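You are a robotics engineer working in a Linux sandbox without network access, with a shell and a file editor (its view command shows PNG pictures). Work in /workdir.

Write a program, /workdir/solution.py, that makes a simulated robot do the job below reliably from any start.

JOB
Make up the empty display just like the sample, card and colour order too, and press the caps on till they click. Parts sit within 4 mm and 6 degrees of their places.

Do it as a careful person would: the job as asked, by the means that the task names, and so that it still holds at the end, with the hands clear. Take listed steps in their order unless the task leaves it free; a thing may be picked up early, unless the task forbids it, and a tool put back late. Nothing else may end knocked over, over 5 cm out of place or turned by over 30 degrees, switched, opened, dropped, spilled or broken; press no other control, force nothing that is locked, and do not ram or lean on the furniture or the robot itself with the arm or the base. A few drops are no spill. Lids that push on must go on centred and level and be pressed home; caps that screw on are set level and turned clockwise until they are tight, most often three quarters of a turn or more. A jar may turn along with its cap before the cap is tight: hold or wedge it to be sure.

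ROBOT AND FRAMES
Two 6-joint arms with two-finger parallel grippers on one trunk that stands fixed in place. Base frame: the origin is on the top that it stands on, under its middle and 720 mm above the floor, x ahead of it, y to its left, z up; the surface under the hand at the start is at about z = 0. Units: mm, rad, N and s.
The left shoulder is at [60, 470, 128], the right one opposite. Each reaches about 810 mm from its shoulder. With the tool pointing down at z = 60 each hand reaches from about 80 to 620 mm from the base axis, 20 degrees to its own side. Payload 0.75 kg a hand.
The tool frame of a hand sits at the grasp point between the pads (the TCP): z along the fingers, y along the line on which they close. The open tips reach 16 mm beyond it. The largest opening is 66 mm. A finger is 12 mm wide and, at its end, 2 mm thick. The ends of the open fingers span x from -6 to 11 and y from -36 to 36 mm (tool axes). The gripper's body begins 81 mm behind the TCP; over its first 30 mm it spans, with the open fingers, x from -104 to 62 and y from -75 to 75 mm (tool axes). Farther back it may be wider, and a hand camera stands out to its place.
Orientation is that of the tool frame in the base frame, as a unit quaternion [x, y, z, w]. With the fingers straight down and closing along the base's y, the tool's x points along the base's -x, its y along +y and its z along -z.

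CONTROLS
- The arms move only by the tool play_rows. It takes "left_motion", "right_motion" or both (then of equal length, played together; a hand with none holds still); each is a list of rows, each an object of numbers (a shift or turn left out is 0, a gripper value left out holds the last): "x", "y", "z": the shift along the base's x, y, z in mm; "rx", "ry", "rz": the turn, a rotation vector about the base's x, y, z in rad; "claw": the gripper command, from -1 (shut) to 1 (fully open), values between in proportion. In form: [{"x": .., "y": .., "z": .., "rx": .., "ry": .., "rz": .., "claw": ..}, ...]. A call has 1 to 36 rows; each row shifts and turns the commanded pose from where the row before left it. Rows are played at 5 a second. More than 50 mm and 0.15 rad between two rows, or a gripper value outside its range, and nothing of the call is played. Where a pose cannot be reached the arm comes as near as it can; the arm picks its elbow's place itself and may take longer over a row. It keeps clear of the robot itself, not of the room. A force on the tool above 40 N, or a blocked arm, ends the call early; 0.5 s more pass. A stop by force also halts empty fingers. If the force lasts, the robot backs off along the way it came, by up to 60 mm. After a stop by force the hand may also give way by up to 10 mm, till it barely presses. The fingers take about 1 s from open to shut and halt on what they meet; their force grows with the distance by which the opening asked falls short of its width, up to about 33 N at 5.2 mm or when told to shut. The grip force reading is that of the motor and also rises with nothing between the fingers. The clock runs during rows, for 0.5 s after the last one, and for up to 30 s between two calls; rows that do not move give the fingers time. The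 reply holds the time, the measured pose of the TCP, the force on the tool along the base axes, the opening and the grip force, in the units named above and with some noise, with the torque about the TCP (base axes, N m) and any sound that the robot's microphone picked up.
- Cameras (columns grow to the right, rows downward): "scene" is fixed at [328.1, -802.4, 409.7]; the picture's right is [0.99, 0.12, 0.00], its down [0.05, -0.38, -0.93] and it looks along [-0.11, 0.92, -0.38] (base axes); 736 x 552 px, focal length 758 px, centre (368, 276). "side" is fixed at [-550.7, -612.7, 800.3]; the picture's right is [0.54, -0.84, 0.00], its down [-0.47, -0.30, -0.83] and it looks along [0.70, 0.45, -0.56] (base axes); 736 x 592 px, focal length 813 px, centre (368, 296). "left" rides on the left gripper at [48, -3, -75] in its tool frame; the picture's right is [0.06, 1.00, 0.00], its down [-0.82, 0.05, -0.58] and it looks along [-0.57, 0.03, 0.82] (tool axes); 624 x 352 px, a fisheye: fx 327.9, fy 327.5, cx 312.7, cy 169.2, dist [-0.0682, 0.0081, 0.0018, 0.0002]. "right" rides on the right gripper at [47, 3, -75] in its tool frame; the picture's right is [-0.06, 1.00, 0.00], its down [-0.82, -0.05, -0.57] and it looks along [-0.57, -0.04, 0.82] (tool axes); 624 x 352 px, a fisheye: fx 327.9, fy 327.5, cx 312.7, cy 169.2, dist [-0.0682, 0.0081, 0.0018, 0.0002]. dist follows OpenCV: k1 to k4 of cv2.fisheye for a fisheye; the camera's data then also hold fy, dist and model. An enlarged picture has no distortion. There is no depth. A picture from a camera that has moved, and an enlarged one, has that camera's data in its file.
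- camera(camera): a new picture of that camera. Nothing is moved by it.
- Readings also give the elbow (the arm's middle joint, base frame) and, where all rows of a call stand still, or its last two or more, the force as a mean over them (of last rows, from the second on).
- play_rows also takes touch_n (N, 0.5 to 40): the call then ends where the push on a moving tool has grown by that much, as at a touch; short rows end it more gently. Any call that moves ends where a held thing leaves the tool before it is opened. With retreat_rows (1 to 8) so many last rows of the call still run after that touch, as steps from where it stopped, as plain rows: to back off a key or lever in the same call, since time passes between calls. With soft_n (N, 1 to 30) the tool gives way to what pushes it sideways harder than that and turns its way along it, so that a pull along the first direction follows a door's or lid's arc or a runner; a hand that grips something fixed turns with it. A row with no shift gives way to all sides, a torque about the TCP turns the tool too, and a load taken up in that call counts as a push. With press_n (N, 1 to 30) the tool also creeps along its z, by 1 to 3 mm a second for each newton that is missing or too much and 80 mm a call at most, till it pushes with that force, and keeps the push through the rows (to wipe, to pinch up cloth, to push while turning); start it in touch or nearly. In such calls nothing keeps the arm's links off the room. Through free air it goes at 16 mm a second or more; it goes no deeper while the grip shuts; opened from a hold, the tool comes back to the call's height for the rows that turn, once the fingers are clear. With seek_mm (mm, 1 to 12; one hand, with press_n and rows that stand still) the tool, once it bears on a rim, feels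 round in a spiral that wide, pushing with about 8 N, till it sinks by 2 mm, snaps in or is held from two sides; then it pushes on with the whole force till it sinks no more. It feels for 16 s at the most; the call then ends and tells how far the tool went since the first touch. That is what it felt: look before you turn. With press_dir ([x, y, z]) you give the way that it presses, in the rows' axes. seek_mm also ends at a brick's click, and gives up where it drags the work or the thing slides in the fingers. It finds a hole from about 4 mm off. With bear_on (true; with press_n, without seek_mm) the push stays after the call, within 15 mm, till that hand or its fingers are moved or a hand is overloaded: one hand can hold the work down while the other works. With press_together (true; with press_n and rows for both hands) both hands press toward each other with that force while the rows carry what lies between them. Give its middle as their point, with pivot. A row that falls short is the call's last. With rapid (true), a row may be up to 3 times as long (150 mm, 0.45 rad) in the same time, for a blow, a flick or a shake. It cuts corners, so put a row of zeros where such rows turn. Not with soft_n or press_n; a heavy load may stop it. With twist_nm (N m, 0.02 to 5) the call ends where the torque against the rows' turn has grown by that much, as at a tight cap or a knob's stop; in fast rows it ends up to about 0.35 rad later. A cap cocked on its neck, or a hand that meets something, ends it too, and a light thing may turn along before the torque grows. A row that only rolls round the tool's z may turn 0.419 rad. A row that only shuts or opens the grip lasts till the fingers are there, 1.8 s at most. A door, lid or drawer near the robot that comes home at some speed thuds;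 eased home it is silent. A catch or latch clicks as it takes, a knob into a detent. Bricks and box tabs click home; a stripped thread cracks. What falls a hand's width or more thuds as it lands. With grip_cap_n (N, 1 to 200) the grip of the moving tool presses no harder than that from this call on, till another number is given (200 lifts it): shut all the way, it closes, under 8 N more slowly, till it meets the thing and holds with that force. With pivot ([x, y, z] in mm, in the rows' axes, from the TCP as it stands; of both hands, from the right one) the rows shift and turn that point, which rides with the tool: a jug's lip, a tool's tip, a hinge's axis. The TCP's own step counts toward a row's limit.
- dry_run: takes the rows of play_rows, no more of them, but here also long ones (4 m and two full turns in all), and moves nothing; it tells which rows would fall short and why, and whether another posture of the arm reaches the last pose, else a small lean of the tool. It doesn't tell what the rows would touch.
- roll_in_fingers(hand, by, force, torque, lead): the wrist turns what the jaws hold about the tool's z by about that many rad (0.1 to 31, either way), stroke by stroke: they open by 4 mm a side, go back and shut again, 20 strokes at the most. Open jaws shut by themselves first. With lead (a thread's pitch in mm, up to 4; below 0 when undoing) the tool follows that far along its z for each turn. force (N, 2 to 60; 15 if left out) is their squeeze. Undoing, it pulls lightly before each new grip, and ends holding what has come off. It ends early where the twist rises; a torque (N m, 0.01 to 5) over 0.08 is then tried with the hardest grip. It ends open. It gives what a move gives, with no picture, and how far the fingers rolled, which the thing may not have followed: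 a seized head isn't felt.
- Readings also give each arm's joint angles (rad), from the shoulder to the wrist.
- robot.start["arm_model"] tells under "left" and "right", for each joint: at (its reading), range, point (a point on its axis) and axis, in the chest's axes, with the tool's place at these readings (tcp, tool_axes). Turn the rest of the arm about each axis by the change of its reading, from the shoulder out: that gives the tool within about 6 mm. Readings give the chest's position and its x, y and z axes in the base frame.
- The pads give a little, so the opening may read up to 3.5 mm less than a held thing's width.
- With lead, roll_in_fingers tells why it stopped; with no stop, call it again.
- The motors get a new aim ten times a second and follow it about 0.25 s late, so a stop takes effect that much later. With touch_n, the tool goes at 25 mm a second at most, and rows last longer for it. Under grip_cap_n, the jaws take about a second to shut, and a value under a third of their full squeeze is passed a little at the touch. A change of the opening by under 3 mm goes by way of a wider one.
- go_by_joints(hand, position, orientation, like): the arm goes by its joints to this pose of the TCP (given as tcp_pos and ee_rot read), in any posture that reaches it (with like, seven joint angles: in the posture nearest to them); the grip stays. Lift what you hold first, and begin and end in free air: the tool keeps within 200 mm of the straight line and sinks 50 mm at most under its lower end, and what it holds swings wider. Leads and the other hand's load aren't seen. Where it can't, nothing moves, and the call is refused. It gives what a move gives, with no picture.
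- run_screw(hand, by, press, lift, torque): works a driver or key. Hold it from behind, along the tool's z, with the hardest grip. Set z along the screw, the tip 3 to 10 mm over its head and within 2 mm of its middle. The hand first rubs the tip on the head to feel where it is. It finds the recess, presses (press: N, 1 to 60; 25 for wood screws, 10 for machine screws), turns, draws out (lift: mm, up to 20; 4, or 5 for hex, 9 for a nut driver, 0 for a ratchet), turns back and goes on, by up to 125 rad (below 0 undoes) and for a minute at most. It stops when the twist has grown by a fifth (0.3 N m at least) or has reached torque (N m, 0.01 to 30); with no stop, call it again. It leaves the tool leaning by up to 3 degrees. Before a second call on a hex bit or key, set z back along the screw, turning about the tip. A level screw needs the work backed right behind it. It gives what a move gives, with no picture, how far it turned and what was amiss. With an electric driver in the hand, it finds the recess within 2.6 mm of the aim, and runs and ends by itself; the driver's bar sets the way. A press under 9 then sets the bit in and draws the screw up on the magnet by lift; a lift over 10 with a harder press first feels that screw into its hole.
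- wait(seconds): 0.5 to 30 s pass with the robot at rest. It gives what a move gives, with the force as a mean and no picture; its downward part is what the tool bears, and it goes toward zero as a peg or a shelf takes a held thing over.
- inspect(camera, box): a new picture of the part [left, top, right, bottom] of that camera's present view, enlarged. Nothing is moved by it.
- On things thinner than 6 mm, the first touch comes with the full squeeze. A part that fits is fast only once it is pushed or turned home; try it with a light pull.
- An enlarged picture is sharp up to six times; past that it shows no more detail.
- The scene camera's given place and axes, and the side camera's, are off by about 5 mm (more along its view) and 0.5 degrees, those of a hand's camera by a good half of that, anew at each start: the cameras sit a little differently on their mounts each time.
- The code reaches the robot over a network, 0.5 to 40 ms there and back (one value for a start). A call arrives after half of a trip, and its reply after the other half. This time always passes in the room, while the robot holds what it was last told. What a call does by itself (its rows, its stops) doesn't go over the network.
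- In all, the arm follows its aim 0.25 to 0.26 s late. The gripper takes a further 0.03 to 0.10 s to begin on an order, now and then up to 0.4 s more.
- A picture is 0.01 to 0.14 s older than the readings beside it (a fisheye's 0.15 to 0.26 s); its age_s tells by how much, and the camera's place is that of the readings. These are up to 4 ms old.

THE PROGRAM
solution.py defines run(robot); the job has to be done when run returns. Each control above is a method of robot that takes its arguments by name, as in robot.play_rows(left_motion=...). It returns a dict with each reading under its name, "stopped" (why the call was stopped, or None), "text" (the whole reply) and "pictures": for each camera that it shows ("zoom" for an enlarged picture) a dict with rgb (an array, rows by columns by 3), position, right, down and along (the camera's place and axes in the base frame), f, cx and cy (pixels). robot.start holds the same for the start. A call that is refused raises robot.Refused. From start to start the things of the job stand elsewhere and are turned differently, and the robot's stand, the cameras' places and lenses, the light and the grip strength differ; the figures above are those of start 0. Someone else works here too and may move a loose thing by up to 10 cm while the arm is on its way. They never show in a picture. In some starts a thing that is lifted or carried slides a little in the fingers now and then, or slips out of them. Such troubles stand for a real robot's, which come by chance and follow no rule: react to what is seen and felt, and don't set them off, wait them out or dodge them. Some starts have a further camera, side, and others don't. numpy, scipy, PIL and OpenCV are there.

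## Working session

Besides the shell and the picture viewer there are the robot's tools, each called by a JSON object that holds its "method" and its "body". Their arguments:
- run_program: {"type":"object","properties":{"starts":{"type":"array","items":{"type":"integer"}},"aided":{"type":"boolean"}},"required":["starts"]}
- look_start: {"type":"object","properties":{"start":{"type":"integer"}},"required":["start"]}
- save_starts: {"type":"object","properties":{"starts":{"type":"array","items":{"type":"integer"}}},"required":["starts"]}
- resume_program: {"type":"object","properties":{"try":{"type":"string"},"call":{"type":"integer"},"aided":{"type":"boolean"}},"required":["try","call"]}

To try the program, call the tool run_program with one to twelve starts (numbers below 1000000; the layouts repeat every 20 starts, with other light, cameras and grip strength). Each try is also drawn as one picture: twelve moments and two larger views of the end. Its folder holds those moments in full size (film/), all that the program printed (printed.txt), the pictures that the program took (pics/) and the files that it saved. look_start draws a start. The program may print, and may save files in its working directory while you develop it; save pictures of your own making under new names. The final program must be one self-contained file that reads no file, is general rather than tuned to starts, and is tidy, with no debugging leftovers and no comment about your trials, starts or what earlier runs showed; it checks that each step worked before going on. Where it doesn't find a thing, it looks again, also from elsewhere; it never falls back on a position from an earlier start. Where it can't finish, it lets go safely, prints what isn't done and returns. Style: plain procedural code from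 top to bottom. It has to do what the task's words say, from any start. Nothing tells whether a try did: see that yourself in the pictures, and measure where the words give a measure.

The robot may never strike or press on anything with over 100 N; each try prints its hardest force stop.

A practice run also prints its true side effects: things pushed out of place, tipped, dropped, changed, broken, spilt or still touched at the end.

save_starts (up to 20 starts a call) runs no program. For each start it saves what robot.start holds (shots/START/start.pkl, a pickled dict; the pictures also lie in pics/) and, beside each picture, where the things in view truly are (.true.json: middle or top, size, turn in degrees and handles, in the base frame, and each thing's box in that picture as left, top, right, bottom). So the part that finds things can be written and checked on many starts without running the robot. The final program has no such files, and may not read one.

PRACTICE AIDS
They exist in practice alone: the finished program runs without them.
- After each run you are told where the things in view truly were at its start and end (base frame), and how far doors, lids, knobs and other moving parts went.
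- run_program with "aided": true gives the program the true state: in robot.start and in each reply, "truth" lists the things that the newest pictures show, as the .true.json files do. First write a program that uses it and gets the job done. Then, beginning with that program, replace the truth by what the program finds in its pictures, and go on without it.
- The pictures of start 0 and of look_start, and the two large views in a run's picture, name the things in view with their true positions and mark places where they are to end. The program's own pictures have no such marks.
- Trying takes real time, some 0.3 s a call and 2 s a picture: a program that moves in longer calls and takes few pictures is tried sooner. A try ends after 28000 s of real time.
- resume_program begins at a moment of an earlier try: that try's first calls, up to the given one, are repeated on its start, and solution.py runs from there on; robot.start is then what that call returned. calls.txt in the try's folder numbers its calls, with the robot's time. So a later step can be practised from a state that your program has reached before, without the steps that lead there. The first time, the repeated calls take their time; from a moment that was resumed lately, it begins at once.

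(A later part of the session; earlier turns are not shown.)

```bash
cd /workdir && cat src/g_survey.py src/h_plan.py src/z_dev.py; cat ed.py; cat t34.py
```

```text
# ---------------------------------------------------------------- the survey

# The hand camera's place and axes in the left tool; the right one is its mirror image.
CAMERA_PLACE = np.array([47.6, -2.8, -75.2])
CAMERA_AXES = np.array([[.0597, .9982, 0], [-.8175, .0489, -.5738], [-.5738, .0345, .8183]])
# Edges of a finger that its camera sees, from the inner face outwards, each with the direction into the finger.
FINGER_EDGES = (((8.75, 3.07, 13.9), (13.96, 13.87, -11.55), (-1, 0, 0)), ((4.96, -.02, 16.76), (0, -.08, 16.68), (0, 1, 0)),
                ((-2.23, .06, 15.05), (-13.12, 3.05, -15.4), (0, 1, 0)))


def start_arms(start):
    for hand in HANDS:
        T, mirror = read_tool(start, hand), np.array([1, SIDE[hand], 1])
        axes = (CAMERA_AXES * mirror * [[SIDE[hand]], [1], [1]]).T
        arms[hand] = {'stated mount': inv(T) @ camera_pose(start['pictures'][hand]),
                      'mount': pose(Rotation.from_matrix(axes).as_matrix(), CAMERA_PLACE * mirror),
                      'errors': np.zeros(15), 'aim': joints(hand, T), 'aim known': False, 'sag': np.zeros(6),
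                      'band': FRICTION_BAND.copy(), 'way': 1, 'load': None, 'hold': None}
    note(start)


def measure_mount(hand, view):
    """Find where the camera sits against the fingers, which the view shows against the wall."""
    shapes = []
    for side in (-1, 1):
        mirror, gap = np.array([1, side, 1]), np.array([0, view['opening'] / 2, 0])
        shapes += [dict(form='line', ends=(np.array(edge[:2]) + gap) * mirror, inward=edge[2] * mirror, tint=DARK) for edge in FINGER_EDGES]
    mount = arms[hand]['mount']
    found = max((fit(dict(name='fingers', shapes=shapes), [dict(view, opening=200.)], (2.5, 2.5, 3, .001, .001, .006), view['C'],
                     view['C'] @ shift(z=z) @ inv(mount)) for z in (0, -4, 4, -8, 8)), key=lambda found: found['share'])
    log('mount', hand, found['share'], untwist(inv(mount) @ inv(found['T']) @ view['C'])) #DEV
    SHOW(dict(view, opening=200.), dict(name='fingers', shapes=shapes), found['T']) #DEV
    if found['share'] > .6:
        arms[hand]['mount'] = inv(found['T']) @ view['C']


def survey_views():
    """Pictures of the whole table from both hands; each survey takes them from somewhat other places."""
    views, offset = [], SURVEY_OFFSETS[job['surveys'] % len(SURVEY_OFFSETS)]
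    for hand in sorted(HANDS, key=lambda h: -SIDE[h] * true_tool(h)[1, 3]):
        park(hand)
    for hand in HANDS:
        if not job['surveys']:
            travel(hand, mirrored(hand, WALL_VIEW), 66)
            measure_mount(hand, look(hand, (140, 60, 484, 290)))
        postures, load = mirrored(hand, np.add(SURVEY, offset)), load_of(hand)
        for posture in postures[clearance(hand, postures, 66, load) > (40 if load else 15)]:
            travel(hand, posture, None if load else 66)
            views.append(look(hand))
        park(hand)
    job['surveys'] += 1
    return views


def colour_order(colours):
    """The colour names, each used once, that suit these four measured colours best."""
    costs = np.linalg.norm((np.nan_to_num(colours)[:, None] - list(COLOURS.values())) * [.4, 1, 1.5], axis=2)
    return [list(COLOURS)[k] for k in linear_sum_assignment(costs)[1]]


def print_faces_front(views, T, name):
    """Whether the green heading of the card at T is on its -y face."""
    greenness = []
    for side in (-1, 1):
        facing = [view for view in views if side * unit(apply(inv(T), view['C'][:3, 3]) - [0, 0, 125])[1] > .25]
        X = apply(T, [(x, 2 * side, z) for x in np.linspace(-45, 45, 10) for z in (108, 118, 128, 138)])
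        green = colours_at(facing, X, name)[:, 2] if facing else np.array([np.nan])
        greenness.append(np.nanmedian(green) if np.isfinite(green).any() else .1)
    log('print', name, greenness) #DEV
    return greenness[0] > greenness[1]


def find_furniture(views):
    """Calibrate the arms and find the block, the sample, the racks and the card's holder; gives the names of those not found."""
    names = ('block', 'sample', 'cone rack', 'holder', 'tube rack')
    if 'block' in things or first_calibration(views):
        for least, spread in ((.55, (12, 12, 8, .03, .03, .04)), (.5, (4, 4, 3, .012, .012, .015)), (.45, (2, 2, 2, .008, .008, .01))):
            for name in names:
                found = name not in things and find(name, name, [view for view in views if view.get('trusted')] or views)
                if found: log('find', name, found['share'], found['count']) #DEV
                if found and found['share'] > least:
                    add_thing(name, name, found['T'])
            if 'holder' in things and 'card' not in things:
                add_thing('card', 'card', things['holder']['T'] @ shift(z=6), on='holder')
            finer_calibration(views, spread)
    return [name for name in names if name not in things]


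def survey():
    """Find everything and read the sample."""
    views = []
    for _ in SURVEY_OFFSETS:
        views += survey_views()
        missing = find_furniture(views)
        if not missing:
            break
    else:
        raise Trouble(f'the {missing[0]} was not found')
    card = things['card']
    card['T'] = fit(card, best_views(views, card['T'], 'card'), (1, 1, .5, .02, .005, .02))['T']
    if not print_faces_front(views, card['T'], 'card'):
        card['T'] = card['T'] @ turn('z', np.pi)
    sample_T = things['sample']['T']
    job['card turn'] = 0 if print_faces_front(views, sample_T @ shift(y=SLOT_Y, z=8), 'sample') else np.pi
    job['order'] = colour_order(colours_at(views, apply(sample_T, [(*at, 103) for at in HOLES]), 'sample'))
    for k, at in enumerate(RACK_PLACES):
        add_thing(f'tube {k + 1}', 'tube', things['tube rack']['T'] @ shift(*at, 5), on='tube rack')
    X = apply(things['cone rack']['T'], [(*at, z) for at in RACK_PLACES for z in np.linspace(60, 85, 6)])
    cones = np.nanmedian(colours_at(best_views(views, things['cone rack']['T']), X).reshape(4, 6, 3), 1)
    log('cones', cones.tolist(), job['order']) #DEV
    for colour, at in zip(colour_order(cones), RACK_PLACES):
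        add_thing(colour + ' cone', 'cone', things['cone rack']['T'] @ shift(*at, 6), 'cone rack', colour)
    for colour in COLOURS:
        found = find(colour + ' cap', 'cap', views, look=colour)
        log('find', colour, found and (found['share'], found['count'])) #DEV
        if found:
            add_thing(colour + ' cap', 'cap', found['T'], colour=colour)
    log('things', {n: t['T'][:3, 3].round(1).tolist() for n, t in things.items()}) #DEV


# ---------------------------------------------------------------- choosing grips

# For each kind of part: the height at which it is gripped, its width there, the squeeze, the leans of the tool in degrees,
# how far over the grip the fingers are clear of it, how far above its seat it starts to go in, how much deeper the fit
# gets tight, and how far above its seat it is let go.
GRIPS = {'tube': dict(height=81, width=21.6, force=25, leans=range(-20, 61, 10), hover=45, entry=26, lead=2.5, release=2),
         'cone': dict(height=79, width=11.6, force=6, leans=range(-20, 61, 10), hover=45, entry=90, lead=0, release=28),
         'cap': dict(height=12.5, width=26, force=30, leans=range(-50, 41, 10), hover=45, entry=13, lead=2, release=0),
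         'card': dict(height=114, width=2, force=40, leans=range(-70, 71, 10), hover=60, entry=26, lead=0, release=2)}
LIFT = 43.
SPINS = turn('z', np.radians(np.arange(0, 360, 8.)))


def seat_of(part):
    base, place = part['seat']
    return things[base]['T'] @ place


def spins_of(part):
    return SPINS[:1] if part['kind'] == 'card' else SPINS


def holds_of(part):
    """The ways to hold a part: for each a cost and the part's pose in the tool."""
    grip, card = GRIPS[part['kind']], part['kind'] == 'card'
    lean, x, flip = (a.ravel() for a in np.meshgrid(np.radians(grip['leans']), (-46., -23, 0, 23, 46) if card else 0., (0, np.pi) if card else 0.))
    holds = shift(*GRIP_POINT) @ turn('y', -np.pi - lean) @ shift(-x, 0, -grip['height']) @ turn('z', flip)
    clear_of_palm = apply(holds, thing_balls(part)[:, :3])[..., 2].min(1) > -50
    return ((lean - .1) ** 2 + (x / 60) ** 2)[clear_of_palm], holds[clear_of_palm]


def pose_costs(hand, tools, rises, opening, skip):
    """How awkward it is to pass straight up or down through these heights over each tool pose."""
    rises = np.array(rises, float)
    q = joints_for(hand, shift(z=rises)[:, None] @ tools.reshape(-1, 4, 4))
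    cost = strain(q).max(0) + .25 * np.sin(q[0, :, 3]) ** 2
    cost[abs(q[-1] - q[0]).max(-1) > 1.2] = np.inf
    able = np.isfinite(cost)
    if able.any():
        gap = clearance(hand, q[:, able], opening, skip=skip, other_arm=False, table_weight=4)
        wanted = np.minimum(8 + .3 * (rises - rises[0]), 20)[:, None]
        cost[able] += np.where(gap.min(0) < LEAST_GAP, np.inf, np.max((1 - gap / wanted).clip(min=0) ** 2, 0) * 4)
    return cost.reshape(tools.shape[:-2])


def pick_costs(hand, part, holds, T):
    """For each hold the cost of the best way to pick the part up from T, and the tool's pose against the part then."""
    grip, grasps = GRIPS[part['kind']], spins_of(part)[:, None] @ inv(holds)
    cost = pose_costs(hand, T @ grasps, (0, 22, grip['hover']), grip['width'] + 17, (part['name'],))
    return cost.min(0), grasps[cost.argmin(0), np.arange(len(holds))]


def seat_costs(hand, part, holds, spins):
    """For each turn of the part about its axis and each hold, the cost of bringing it to its seat."""
    grip = GRIPS[part['kind']]
    return pose_costs(hand, seat_of(part) @ spins[:, None] @ inv(holds), (grip['release'], grip['entry'], grip['entry'] + 35),
                      grip['width'] + 10, (part['name'],) + part['seat'][:1] * (part['kind'] != 'tube'))


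def put_costs(hand, part, holds):
    """For each hold the cost of the best way to bring the part to its seat, and the part's turn about its axis then."""
    cost = seat_costs(hand, part, holds, spins_of(part))
    return cost.min(0), spins_of(part)[cost.argmin(0)]


def plan_direct(part, T):
    """The cheapest (cost, hand, grasp) with which one hand takes a part from T to its seat."""
    costs, holds = holds_of(part)
    options = []
    for hand in HANDS:
        cost, grasps = pick_costs(hand, part, holds, T)
        able = np.isfinite(cost)
        if able.any():
            cost[able] += costs[able] + put_costs(hand, part, holds[able])[0]
        options.append((cost.min(), hand, grasps[cost.argmin()]))
    return min(options, key=lambda option: option[0])


def plan_hand_over(giver, card, hold):
    """The cheapest (cost, pose of the card, grasp) with which the other hand takes over the card to put it in its slot."""
    (costs, holds), hover = holds_of(card), GRIPS['card']['hover']
    apart = np.min([balls_apart(tool_balls(shift(z=z) @ inv(holds), 19), tool_balls(inv(hold), 12)) for z in np.linspace(-hover, hover, 5)], 0)
    costs = costs + put_costs(other(giver), card, holds)[0] + np.where(apart < 12, np.inf, 10 / apart.clip(min=1))
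    places = flat(*(a.ravel() for a in np.meshgrid((200., 280, 360), (-100., 0, 100), np.radians(np.arange(0, 360, 30.)))), 135.)
    places = places[apply(inv(things['sample']['T']), places[:, :3, 3])[:, 1] < -130]
    giving, best = pose_costs(giver, places @ inv(hold), (0, hover), 12, ('card',)), np.argsort(costs)[:8]
    cost = giving[:, None] + costs[best] + pose_costs(other(giver), places[:, None] @ inv(holds[best]), (0, hover), 19, ('card',))
    place, k = np.unravel_index(cost.argmin(), cost.shape)
    return cost[place, k], places[place], inv(holds[best[k]])


def free_spots(part):
    """Places on the table with room round them, those between the arms first."""
    X = np.mgrid[140:480:20, -300:301:20, 15:16].reshape(3, -1).T.astype(float)
    room = np.min([distance(shape, apply(inv(thing['T']), X)) for thing in things.values() if thing is not part
                   for shape in solids(thing)] + [distance(shape, X) for shape in FIXTURES], 0)
    order = np.argsort(np.hypot(X[:, 0] - 260, 1.5 * X[:, 1]) - 4 * room.clip(max=70))
    return shift(*X[order[room[order] > 30], :2].T)


def plan_set_down(hand, part, hold, anew=True):
    """The cheapest (cost, pose of the part) at which to stand a held part on the table, perhaps to be picked up anew."""
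    options = [(np.inf, None)]
    for spot in free_spots(part)[:24:4]:
        cost, grasps = pick_costs(hand, part, hold[None], spot)
        if np.isfinite(cost[0]):
            options.append((cost[0] + (plan_direct(part, spot)[0] if anew else 0), spot @ grasps[0] @ hold))
    return min(options, key=lambda option: option[0])


def plan_pick(part):
    """The hand and the grasp with which to pick a part up; where one hand cannot do it all, it will pass the part on."""
    options = [plan_direct(part, part['T'])]
    if options[0][0] > 4 and part['kind'] != 'cone':
        costs, holds = holds_of(part)
        for hand in HANDS:
            cost, grasps = pick_costs(hand, part, holds, part['T'])
            best = np.argsort(cost + costs)[:40 if part['kind'] == 'card' else 2]
            for k in best[np.isfinite(cost[best])]:
                onward = (plan_hand_over if part['kind'] == 'card' else plan_set_down)(hand, part, holds[k])[0]
                options.append((cost[k] + costs[k] + onward + 2, hand, grasps[k]))
    cost, hand, grasp = min(options, key=lambda option: option[0])
    log('PLAN', part['name'], options[0][0], cost, hand, np.degrees(np.arcsin(grasp[2, 0])), grasp[:3, 3]) #DEV
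    if not np.isfinite(cost):
        raise Trouble(f"no hand can take the {part['name']} to its place")
    return hand, grasp




# ---------------------------------------------------------------- development harness
import pickle, time as _time, os as _os, traceback as _tb
RESUME = None
_log = open('log.txt', 'w')
_state = dict(n=0, t=0., shown=0)
np.set_printoptions(precision=2, suppress=True, linewidth=200)
def _fmt(a):
    if isinstance(a, (float, np.floating)): return '%.2f' % a
    if isinstance(a, (tuple, list)): return '(' + ' '.join(_fmt(b) for b in a) + ')'
    return str(a).replace('\n', '')
def log(*a):
    print('[%d %.0fs]' % (_state['n'], _state['t']), *map(_fmt, a), file=_log, flush=True)
def SHOW(view, thing, T, tag=''):
    im = np.clip(view['img'], 0, 255).astype(np.uint8)
    for th, P in (zip(thing, T) if isinstance(thing, list) else [(thing, T)]):
        E = edges(view, th, P, 7)
        for u in in_picture(view, P, E)[0] if len(E) else []:
            cv2.circle(im, tuple(np.round((u - .5) * 16).astype(int).tolist()), 16, (0, 255, 255), -1, cv2.LINE_AA, 4)
    _os.makedirs('dbg', exist_ok=True); _state['shown'] += 1
    name = '%04d_%03d_%s' % (_state['n'], _state['shown'], (tag or (thing[0] if isinstance(thing, list) else thing)['name']).replace(' ', ''))
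    cv2.putText(im, name, (5, 18), 0, .6, (255, 255, 0), 2)
    cv2.imwrite('dbg/%s.jpg' % name, im[..., ::-1], [1, 90])
_states = open('states.pkl', 'wb')
def _snap(): return arms, {n: {k: v for k, v in t.items() if k != 'shapes'} for n, t in things.items()}, {k: v for k, v in job.items() if k != 'robot'}
_make_view, _fit = make_view, fit
def make_view(hand, picture): return dict(_make_view(hand, picture), n=_state['n'])
def fit(thing, views, spread, frame=None, start=None):
    r = _fit(thing, views, spread, frame, start)
    if 'seat' in things.get('card', {}) and thing['name'] in things and len(views) < 3:
        import sys
        pickle.dump(('fit', _state['n'], _snap(), dict(name=thing['name'], views=[{k: x for k, x in v.items() if k not in ('img', 'gradients')} for v in views],
                    spread=spread, frame=frame, start=start, res=r, by='/'.join(sys._getframe(k).f_code.co_name for k in (1, 2, 3)))), _states)
    return r
class _Logged:
    def __init__(s, robot):
        s.robot, s.start, s.f = robot, robot.start, open('replies.pkl', 'wb'); s.Refused = robot.Refused; s.upto = 0
        if RESUME and type(robot).__name__ != 'Replay':
            s.old, s.upto = open('/workdir/runs/%s/replies.pkl' % RESUME[0], 'rb'), RESUME[1]; s.start = pickle.load(s.old)
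        pickle.dump(s.start, s.f)
    def __getattr__(s, name):
        def call(**k):
            if _state['n'] < s.upto:
                n0, k0, r = pickle.load(s.old); assert n0 == name, ('resume diverged', _state['n'], n0, name)
            else: r = getattr(s.robot, name)(**k)
            pickle.dump(('state', _state['n'], _snap()), _states); _states.flush()
            _state['n'] += 1; _state['t'] = r.get('time', _state['t'])
            if type(s.robot).__name__ != 'Replay': pickle.dump((name, k, r), s.f); s.f.flush()
            _state['truth'] = r.get('truth') or _state.get('truth')
            if r.get('stopped'): log('STOPPED', r['stopped'])
            for l in r['text'].split('\n'):
                if not l.startswith(('time', 'left_', 'right_', 'chest')) and name != 'inspect' and l.strip() and 'joints allow' not in l: log('TEXT', l[:300])
            return r
        return call
ONLY = None
_work_on = work_on
def work_on(part):
    if ONLY is None or part['kind'] in ONLY: _work_on(part)
_measure_held = measure_held
def measure_held(hand, views, spread=IN_FINGERS):
    _measure_held(hand, views, spread)
    t = {t['name']: t for t in _state.get('truth') or []}
    if 'header card' in t and 'display block' in t and arms[hand]['load'] == 'card':
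        B = flat(*t['display block']['centre'][:2], np.radians(t['display block']['yaw']))
        log('TRUTH', apply(inv(B), t['header card']['centre']), 'MINE', apply(inv(things['block']['T']) @ things['card']['T'], [0, 0, 72.5]))
_run = run
def run(robot):
    t = _time.time()
    try: _run(_Logged(robot))
    except Exception:
        log(_tb.format_exc()); print('CRASH', _tb.format_exc()[-400:])
    pickle.dump(('state', _state['n'], _snap()), _states); _states.flush()
    log('real', _time.time() - t, 'cpu', _time.process_time())
def sub(f,a,b):
    p='/workdir/src/'+f;s=open(p).read();assert s.count(a)==1,(f,a,s.count(a));open(p,'w').write(s.replace(a,b))
"landing errors of dips"
import glob,re,sys,numpy as np
TR=((0,0),(0,.7),(0,-.7),(.7,0),(-.7,0),(0,1.5),(0,-1.5))
rows=[];seqs=[]
for f in sorted(sum([glob.glob(f'runs/{r}_start*/log.txt') for r in sys.argv[1:]],[])):
    seq=[];cur=None
    for l in open(f):
        m=re.search(r'held (.*?) \d\.\d',l)
        if m: name=m[1]
        m=re.search(r'dip (from|to) \[(.*)\]',l)
        if m:
            v=np.array(m[2].split(),float)
            if m[1]=='from': cur=dict(name=name,frm=v,to=[],ok=True,k=len(seq),f=f);seq.append(cur)
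            else: cur['to'].append(v)
        if 'BLOCKED' in l: cur['ok']=False
        if ('SITS' in l or 'TROUBLE' in l) and seq: seqs.append(seq);seq=[]
for kind in ('tube','cap'):
    S=[s for s in seqs if kind in s[0]['name']]
    print(kind,len(S),'tries',np.bincount([len(s) for s in S]))
    P=np.array([[*(a['to'][0][:2]-TR[a['k']]),*(b['to'][0][:2]-TR[b['k']])] for s in S for a,b in zip(s,s[1:]) if not b['ok'] or b['to'][0][2]>-4])
    if len(P)>3: print(' consecutive',len(P),'sd',P.std(0).round(2),'slope',(np.sum(P[:,:2]*P[:,2:])/np.sum(P[:,:2]**2)).round(2))
    A=[a for s in S for a in s];d=np.array([np.hypot(*a['to'][0][:2]) for a in A]);ok=np.array([a['ok'] for a in A]);z=np.array([a['to'][0][2] for a in A])
    print(' blocked: landing off',np.percentile(d[~ok],[10,25,50,75,90]).round(2),'depth',np.percentile(z[~ok],[10,25,50,75,90]).round(2))
    print(' ok, first dip shallow:',(ok&(z>-4)).sum(),np.percentile(d[ok&(z>-4)],[10,25,50,75,90]).round(2))
    print(' from z',np.percentile([a['frm'][2] for a in A],[10,50,90]))
```

```bash
cd /workdir && export OMP_NUM_THREADS=1 OPENBLAS_NUM_THREADS=1 && sed -i "s/TR\[a\['k'\]\]/TR[a['k']%7]/; s/TR\[b\['k'\]\]/TR[b['k']%7]/" t34.py && python3 t34.py 017 018 021 022 025; grep -E "TROUBLE|MOVED|LOST|STOPPED" runs/02[125]_start*/log.txt | cut -c1-200
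```

```text
tube 229 tries [  0 157  46  16   3   3   1   2   0   1]
 consecutive 69 sd [1.1  1.11 1.15 1.15] slope 0.5
 blocked: landing off [0.33 0.69 1.15 1.89 2.56] depth [-4.24 -3.86 -1.45 -0.37  0.56]
 ok, first dip shallow: 46 [0.27 0.53 0.88 1.38 1.87]
 from z [3.342 4.44  5.962]
cap 223 tries [  0 219   4]
 blocked: landing off [1.01 1.66 2.11 2.23 2.28] depth [-3.07 -2.14 -1.03 -0.36 -0.21]
 ok, first dip shallow: 6 [0.56 0.85 1.09 1.55 2.03]
 from z [3.2   4.5   5.684]
runs/021_start27/log.txt:[229 392s] TROUBLE the brown cone does not sit in its place
runs/021_start27/log.txt:[273 487s] LOST brown cone False
runs/021_start27/log.txt:[273 487s] TROUBLE the brown cone is not found
runs/021_start27/log.txt:[311 564s] LOST brown cone False
runs/021_start27/log.txt:[311 564s] TROUBLE the brown cone is not found
runs/021_start27/log.txt:[349 642s] LOST brown cone False
runs/021_start27/log.txt:[349 642s] TROUBLE the brown cone is not found
runs/021_start27/log.txt:[387 719s] LOST brown cone False
runs/021_start27/log.txt:[387 719s] TROUBLE the brown cone is not found
runs/021_start27/log.txt:[425 799s] LOST brown cone False
runs/021_start27/log.txt:[425 799s] TROUBLE the brown cone is not found
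runs/021_start27/log.txt:[463 877s] LOST brown cone False
runs/021_start27/log.txt:[463 877s] TROUBLE the brown cone is not found
runs/021_start27/log.txt:[501 957s] LOST brown cone False
runs/021_start28/log.txt:[472 751s] TROUBLE the green cap is not where it was
runs/021_start28/log.txt:[509 827s] MOVED green cap (0.97 [ 64.21 -29.29   0.01])
runs/021_start28/log.txt:[512 834s] LOST green cap (0.96 [ 517.04 -263.99   -0.04])
runs/021_start29/log.txt:[520 838s] TROUBLE the card does not sit in its place
runs/021_start31/log.txt:[313 538s] TROUBLE the brown cap is not where it was
runs/021_start31/log.txt:[350 611s] MOVED brown cap (0.94 [69.35 18.28 -0.06])
runs/021_start31/log.txt:[353 621s] LOST brown cap (0.94 [347.17 103.93  -0.11])
runs/021_start32/log.txt:[482 800s] TROUBLE the card does not go into its slot
runs/022_start1040/log.txt:[505 847s] TROUBLE the card does not sit in its place
runs/022_start1040/log.txt:[546 936s] LOST card False
runs/022_start1040/log.txt:[546 936s] TROUBLE the card is not found
runs/022_start1040/log.txt:[584 1017s] LOST card False
runs/022_start1040/log.txt:[584 1017s] TROUBLE the card is not found
runs/022_start1040/log.txt:[622 1094s] LOST card False
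runs/022_start1040/log.txt:[622 1094s] TROUBLE the card is not found
runs/022_start1040/log.txt:[660 1170s] LOST card False
runs/022_start1040/log.txt:[660 1170s] TROUBLE the card is not found
runs/022_start1040/log.txt:[698 1247s] LOST card False
runs/022_start1040/log.txt:[698 1247s] TROUBLE the card is not found
runs/022_start1040/log.txt:[736 1325s] LOST card False
runs/022_start1040/log.txt:[736 1325s] TROUBLE the card is not found
runs/022_start1040/log.txt:[774 1405s] LOST card False
runs/022_start2041/log.txt:[256 442s] TROUBLE the pink cone does not sit in its place
runs/022_start34/log.txt:[492 803s] TROUBLE the card sticks on its way in
runs/022_start34/log.txt:[574 952s] TROUBLE the card sticks on its way in
runs/022_start34/log.txt:[642 1081s] TROUBLE the card does not go into its slot
runs/022_start38/log.txt:[451 744s] TROUBLE the green cap is not where it was
runs/022_start38/log.txt:[491 823s] MOVED green cap (0.96 [ 21.35 -57.17  -0.2 ])
runs/022_start38/log.txt:[494 832s] LOST green cap (0.96 [ 238.39 -372.63    0.74])
runs/025_start17111/log.txt:[147 245s] TROUBLE the tube 1 does not go in
runs/025_start17111/log.txt:[442 688s] TROUBLE the tube 4 does not go in
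runs/025_start7101/log.txt:[332 579s] TROUBLE tube 1 is not seen in the block
runs/025_start7101/log.txt:[377 682s] TROUBLE tube 1 is not seen in the block
runs/025_start7101/log.txt:[423 787s] TROUBLE tube 1 is not seen in the block
runs/025_start7101/log.txt:[468 893s] TROUBLE tube 1 is not seen in the block
runs/025_start7101/log.txt:[513 997s] TROUBLE tube 1 is not seen in the block
runs/025_start7101/log.txt:[559 1102s] TROUBLE tube 1 is not seen in the block
runs/025_start7101/log.txt:[604 1209s] TROUBLE tube 1 is not seen in the block
runs/025_start7101/log.txt:[840 1623s] TROUBLE the card does not go into its slot
```

```bash
cd /workdir && cat src/a_geo.py src/b_shapes.py
```

```text
"""Make up the empty display like the sample: tubes, cones, caps and the header card.

Both hand cameras survey the table, which also calibrates the arms. Each part is then
measured from close by before it is picked, in the fingers, and after it is placed.
Lengths are in mm, angles in rad; a pose is a 4 x 4 matrix.
"""
from contextlib import suppress

import cv2
import numpy as np
from scipy.optimize import least_squares, linear_sum_assignment
from scipy.spatial.transform import Rotation

HANDS = ('left', 'right')
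SIDE = {'left': 1, 'right': -1}
arms = {}
things = {}
job = {}


class Trouble(Exception):
    """A step did not work."""


# ---------------------------------------------------------------- poses and kinematics

UPPER_ARM, FOREARM, HAND = np.array([59.55, 0, 300]), 300., 199.7
JOINT_LOW = np.array([-3.05, -1.81, .04, -3.05, -1.83, -3.05])
JOINT_HIGH = np.array([3.05, 1.22, 3.1, 3.05, 2.19, 3.05])


def other(hand):
    return HANDS[hand == 'left']


def unit(v):
    return v / (np.linalg.norm(v, axis=-1, keepdims=True) + 1e-12)


def pose(R=np.eye(3), p=(0, 0, 0)):
    T = np.zeros(np.broadcast_shapes(np.shape(R)[:-2], np.shape(p)[:-1]) + (4, 4))
    T[..., :3, :3], T[..., :3, 3], T[..., 3, 3] = R, p, 1
    return T


def shift(x=0., y=0., z=0.):
    return pose(p=np.stack(np.broadcast_arrays(x, y, z), -1))


def turn(axis, angle):
    i, j = ('xyz'.index(axis) + np.array([1, 2])) % 3
    T = pose(p=np.zeros(np.shape(angle) + (3,)))
    T[..., i, i] = T[..., j, j] = np.cos(angle)
    T[..., j, i], T[..., i, j] = np.sin(angle), -np.sin(angle)
    return T


def flat(x, y, yaw, z=0.):
    return shift(x, y, z) @ turn('z', yaw)


def yaw_of(T):
    return np.arctan2(T[..., 1, 0], T[..., 0, 0])


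def levelled(T):
    return flat(T[0, 3], T[1, 3], yaw_of(T), T[2, 3])


def inv(T):
    R = np.swapaxes(T[..., :3, :3], -1, -2)
    return pose(R, -(R @ T[..., :3, 3:])[..., 0])


def apply(T, X):
    return np.asarray(X, float) @ np.swapaxes(T[..., :3, :3], -1, -2) + (T[:3, 3] if T.ndim == 2 else T[..., None, :3, 3])


def twist(v):
    v = np.array(v, float)
    return pose(Rotation.from_rotvec(v[..., 3:]).as_matrix(), v[..., :3])


def untwist(T):
    return np.concatenate([T[..., :3, 3], Rotation.from_matrix(T[..., :3, :3]).as_rotvec()], -1)


def shoulder(hand):
    return np.array([60., 470. * SIDE[hand], 128.])


def links(hand, q):
    """Poses of the elbow, the wrist and the tool at these joint angles."""
    q = np.moveaxis(q, -1, 0)
    elbow = pose(p=shoulder(hand)) @ turn('z', q[0]) @ turn('y', q[1]) @ pose(p=UPPER_ARM)
    wrist = elbow @ turn('y', q[2]) @ shift(z=FOREARM)
    return elbow, wrist, wrist @ turn('z', q[3]) @ turn('y', q[4]) @ turn('z', q[5]) @ shift(z=HAND)


def joints(hand, T):
    """Joint angles for a tool pose; out of reach the elbow comes out straight."""
    w = T[..., :3, 3] - T[..., :3, 2] * HAND - shoulder(hand)
    upper, crook = np.linalg.norm(UPPER_ARM), np.arctan2(UPPER_ARM[0], UPPER_ARM[2])
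    bend = np.arccos(np.clip((np.sum(w * w, -1) - upper ** 2 - FOREARM ** 2) / (2 * upper * FOREARM), -1, 1))
    waist = np.arctan2(w[..., 1], w[..., 0])
    lift = (np.arctan2(np.hypot(w[..., 0], w[..., 1]), w[..., 2]) - crook
            - np.arctan2(FOREARM * np.sin(bend), upper + FOREARM * np.cos(bend)))
    M = turn('y', -(lift + bend + crook)) @ turn('z', -waist) @ T
    return np.stack([waist, lift, bend + crook, np.arctan2(M[..., 1, 2], M[..., 0, 2]),
                     np.arccos(np.clip(M[..., 2, 2], -1, 1)), np.arctan2(M[..., 2, 1], -M[..., 2, 0])], -1)


def mirrored(hand, q):
    """The left arm's posture that mirrors one of the right arm's; its readings count the same way."""
    return np.array(q) * [-SIDE[hand], 1, 1, -SIDE[hand], 1, -SIDE[hand]]


def tool_motion(hand, q):
    """How the tool shifts and turns with each joint: 6 joints x 6."""
    T, moved = links(hand, q)[2], links(hand, q + 1e-5 * np.eye(6))[2]
    return np.c_[moved[:, :3, 3] - T[:3, 3], untwist(moved @ inv(T))[:, 3:]] / 1e-5


def fused(hand, q, T):
    """Joint angles that agree both with coarse joint readings and with a reading of the tool's pose."""
    read, weights = links(hand, q)[2], 1 / np.repeat([.12, .0014], 3)
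    miss = np.r_[T[:3, 3] - read[:3, 3], untwist(T @ inv(read))[3:]] * weights
    J = tool_motion(hand, q) * weights
    return q + np.linalg.solve(J @ J.T + np.eye(6) / .0007 ** 2, J @ miss)


def true_tool(hand, q=None, errors=None):
    """Where the tool truly is when the joints read q."""
    q = arms[hand]['q'] if q is None else q
    errors = arms[hand]['errors'] if errors is None else errors
    return pose(p=errors[6:9]) @ links(hand, q + errors[:6])[2]


def true_camera(hand, q=None, errors=None):
    errors = arms[hand]['errors'] if errors is None else errors
    return true_tool(hand, q, errors) @ arms[hand]['mount'] @ twist(errors[9:])


def joints_for(hand, T):
    """What the joints must read for the tool to be truly at T."""
    errors = arms[hand]['errors']
    return joints(hand, pose(p=-errors[6:9]) @ T) - errors[:6]


# ---------------------------------------------------------------- the things of the job

# A tint is the way the colour changes across an edge from the outside in.
ANY, WARM, DARK, MILKY = (0, 0, 0), (.7, 0, -.7), (-.6, -.6, -.5), (0, .2, 1)
TINTS = {'brown': WARM, 'pink': (.7, -.7, .1), 'white': (.4, .5, .75), 'green': (-.7, .7, -.1)}
HOLES = [(x, -16.) for x in (-69., -23., 23., 69.)]
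SLOT_Y, BLOCK_TOP = 28., 34.
RACK_PLACES = [(-25., 25.), (-25., -25.), (25., 25.), (25., -25.)]
TUBE_LENGTH, CONE_LENGTH, CAP_HEIGHT, CARD_HEIGHT = 94., 84., 16., 145.


def box(length, width, z0, z1, tint, y=0.):
    """A solid; like a rod it is also kept as a hull, the points x with normals @ x <= limits."""
    mid, half = np.array([0, y, (z0 + z1) / 2]), np.array([length, width, z1 - z0]) / 2
    normals = np.r_[np.eye(3), -np.eye(3)]
    return dict(form='box', mid=mid, half=half, tint=tint, clear=False, hull=(normals, normals @ mid + np.tile(half, 2)))


def rod(z, r, tint, at=(0., 0.), clear=False):
    """A round, upright solid with the radii r at the heights z."""
    angles = np.arange(12) * np.pi / 6
    around = np.c_[np.cos(angles), np.sin(angles)]
    hull = np.r_[np.c_[around, 0 * angles], [[0, 0, 1], [0, 0, -1]]], np.r_[around @ at + np.max(r), z[-1], -z[0]]
    return dict(form='rod', at=np.array(at), z=np.array(z, float), r=r * np.ones(len(z)), tint=tint, clear=clear, hull=hull)


def disc(z, r, tint, at=(0., 0.)):
    return dict(form='disc', at=np.array(at), z=z, r=r, tint=tint)


def patch(mid, u, v, tint):
    """A flat rectangle with half sides u and v that is seen from the side of u x v."""
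    return dict(form='patch', mid=np.array(mid, float), u=np.array(u, float), v=np.array(v, float), tint=tint)


SHAPES = {
    'block': [box(200, 85, 2.3, BLOCK_TOP, WARM), patch((0, SLOT_Y, BLOCK_TOP), (60.7, 0, 0), (0, 1.7, 0), DARK)]
             + [disc(BLOCK_TOP, 11.2, DARK, at) for at in HOLES],
    'sample': [box(200, 85, 1, BLOCK_TOP, WARM), box(120, 2, BLOCK_TOP, 153, ANY, SLOT_Y)]
              + [rod((BLOCK_TOP, 87), 11, None, at) for at in HOLES] + [rod((87, 103), 13, ANY, at) for at in HOLES],
    'tube rack': [box(95, 95, .8, 30, ANY)] + [disc(30, 11.7, ANY, at) for at in RACK_PLACES],
    'cone rack': [box(90, 90, .4, 28, WARM)],
    'holder': [box(140, 50, 1, 24, WARM)],
    'card': [dict(box(120, 2, 0, CARD_HEIGHT, ANY), hull=box(122, 6, 0, CARD_HEIGHT, ANY)['hull'])],
    'tube': [rod((0, 2, TUBE_LENGTH), (8.6, 10.8, 10.8), MILKY, clear=True), disc(TUBE_LENGTH, 8.65, ANY), disc(4, 8.4, MILKY)],
    'cone': [rod((0, CONE_LENGTH), (3.15, 5.65), ANY)],
    'cap': [rod((0, CAP_HEIGHT), 13, ANY)],
}
SIZES = {'block': 120, 'sample': 175, 'tube rack': 80, 'cone rack': 75, 'holder': 85, 'card': 165, 'tube': 100, 'cone': 90, 'cap': 25}


def shapes_of(kind, colour=None):
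    """The shapes of a thing; the outline of a cone or cap takes its colour."""
    return [dict(SHAPES[kind][0], tint=TINTS[colour])] if colour else SHAPES[kind]


def new_thing(name, kind, T, on=None, colour=None):
    return dict(name=name, kind=kind, shapes=shapes_of(kind, colour), T=T, on=on, colour=colour)


def add_thing(name, kind, T, on=None, colour=None):
    things[name] = new_thing(name, kind, T, on, colour)
    return things[name]


def place_thing(name, T):
    """Give a thing a new pose and take along what stands in or on it."""
    change = T @ inv(things[name]['T'])
    for rider in things.values():
        if rider['on'] == name:
            place_thing(rider['name'], change @ rider['T'])
    things[name]['T'] = pose(Rotation.from_matrix(T[:3, :3]).as_matrix(), T[:3, 3])


def family(name):
    """A thing and all that stands in or on it."""
    return [name] + [member for rider in things.values() if rider['on'] == name for member in family(rider['name'])]


def root_of(name):
    """The thing on the table that carries this one."""
    return root_of(things[name]['on']) if things[name]['on'] else name


def line(a, b, inward, tint, gap):
    length = np.linalg.norm(b - a)
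    rows = np.tile([*a, *(b - a) / length, *inward, *tint], (max(2, int(length / gap)), 1))
    rows[:, :3] += (b - a) * ((np.arange(len(rows)) + .5) / len(rows))[:, None]
    return rows


def ring(at, z, r, tint, gap):
    rows = np.tile([*at, z, 0., 0, 0, 0, 0, 0, *tint], (int(min(max(9 * r / gap, 12), 60)), 1))
    angles = np.arange(len(rows)) * 2 * np.pi / len(rows)
    out = np.array([np.cos(angles), np.sin(angles)]).T
    rows[:, :2] += r * out
    rows[:, 3:5], rows[:, 6:8] = out[:, ::-1] * [-1, 1], -out
    return rows


def outline(shape, eye, gap):
    """Samples of a shape's edges as seen from eye: rows of point, tangent, inward direction and tint."""
    rows, tint, form = [np.zeros((0, 12))], shape['tint'], shape['form']
    if tint is None:
        return rows[0]
    if form == 'box':
        e, half, axes = eye - shape['mid'], shape['half'], np.eye(3)
        for k in np.flatnonzero(half > 3):
            i, j = (k + 1) % 3, (k + 2) % 3
            for a, b in ((1, 1), (1, -1), (-1, 1), (-1, -1)):
                faces = int(a * e[i] > half[i]) + int(b * e[j] > half[j])
                if faces == 1 or faces == 2 and half.min() > 3:
                    mid, along = shape['mid'] + half * (a * axes[i] + b * axes[j]), half[k] * axes[k]
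                    rows.append(line(mid - along, mid + along, -a * axes[i] - b * axes[j], tint if faces == 1 else ANY, gap))
    elif form == 'line':
        rows.append(line(*shape['ends'], shape['inward'], tint, gap))
    elif form == 'disc' and eye[2] > shape['z']:
        rows.append(ring(shape['at'], shape['z'], shape['r'], tint, gap))
    elif form == 'patch' and np.cross(shape['u'], shape['v']) @ (eye - shape['mid']) > 0:
        mid, u, v = shape['mid'], shape['u'], shape['v']
        for a, b in ((u, v), (u, -v), (v, u), (v, -u)):
            rows.append(line(mid + b - a, mid + b + a, -unit(b), tint, gap))
    elif form == 'rod':
        z, r, at = shape['z'], shape['r'], shape['at']
        e = eye[:2] - at
        # Each stretch faces the eye where the cosine of the angle round the axis is above its graze.
        graze = (r[:-1] + np.diff(r) * (eye[2] - z[:-1]) / np.diff(z)) / (np.linalg.norm(e) + 1e-9)
        for k in np.flatnonzero((abs(graze) < 1) & (np.diff(z) > 5)):
            for angle in np.arctan2(e[1], e[0]) + np.arccos(graze[k]) * np.array([-1, 1]):
                out = np.array([np.cos(angle), np.sin(angle), 0])
                rows.append(line(out * r[k] + np.r_[at, z[k]], out * r[k + 1] + np.r_[at, z[k + 1]], -out, tint, gap))
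        graze = np.r_[-2 if eye[2] < z[0] else 2, graze, -2 if eye[2] > z[-1] else 2]
        for k in range(len(z)):
            rim = ring(at, z[k], r[k], tint, gap)
            below, above = -rim[:, 6:8] @ unit(e) > graze[k:k + 2, None]
            rim[below == above, 9:] = 0
            rows.append(rim[(below != above) | (below & (k in (0, len(z) - 1)))])
    return np.vstack(rows)


def finger_hull(side, opening):
    normals = np.array([[0, -side, 0], [0, side, .42], [0, side, 0], [1, 0, .47], [-1, 0, .47],
                        [1, 0, 0], [-1, 0, 0], [0, 0, 1], [0, 0, -1]], float)
    return normals, np.array([-opening / 2, opening / 2 + 9.5, opening / 2 + 24, 16, 11, 30, 30, 17, 65])


def blocked(eye, X, hull, margin):
    """Which lines of sight from eye to the points X pass through a hull."""
    normals, limits = hull
    rate = normals @ (X - eye).T + 1e-12
    t = (limits + margin - normals @ eye)[:, None] / rate
    return np.where(rate < 0, t, 0).max(0) < np.where(rate > 0, t, 1).min(0, initial=1)


def solids(thing):
    return [s for s in thing['shapes'] if 'hull' in s]
```

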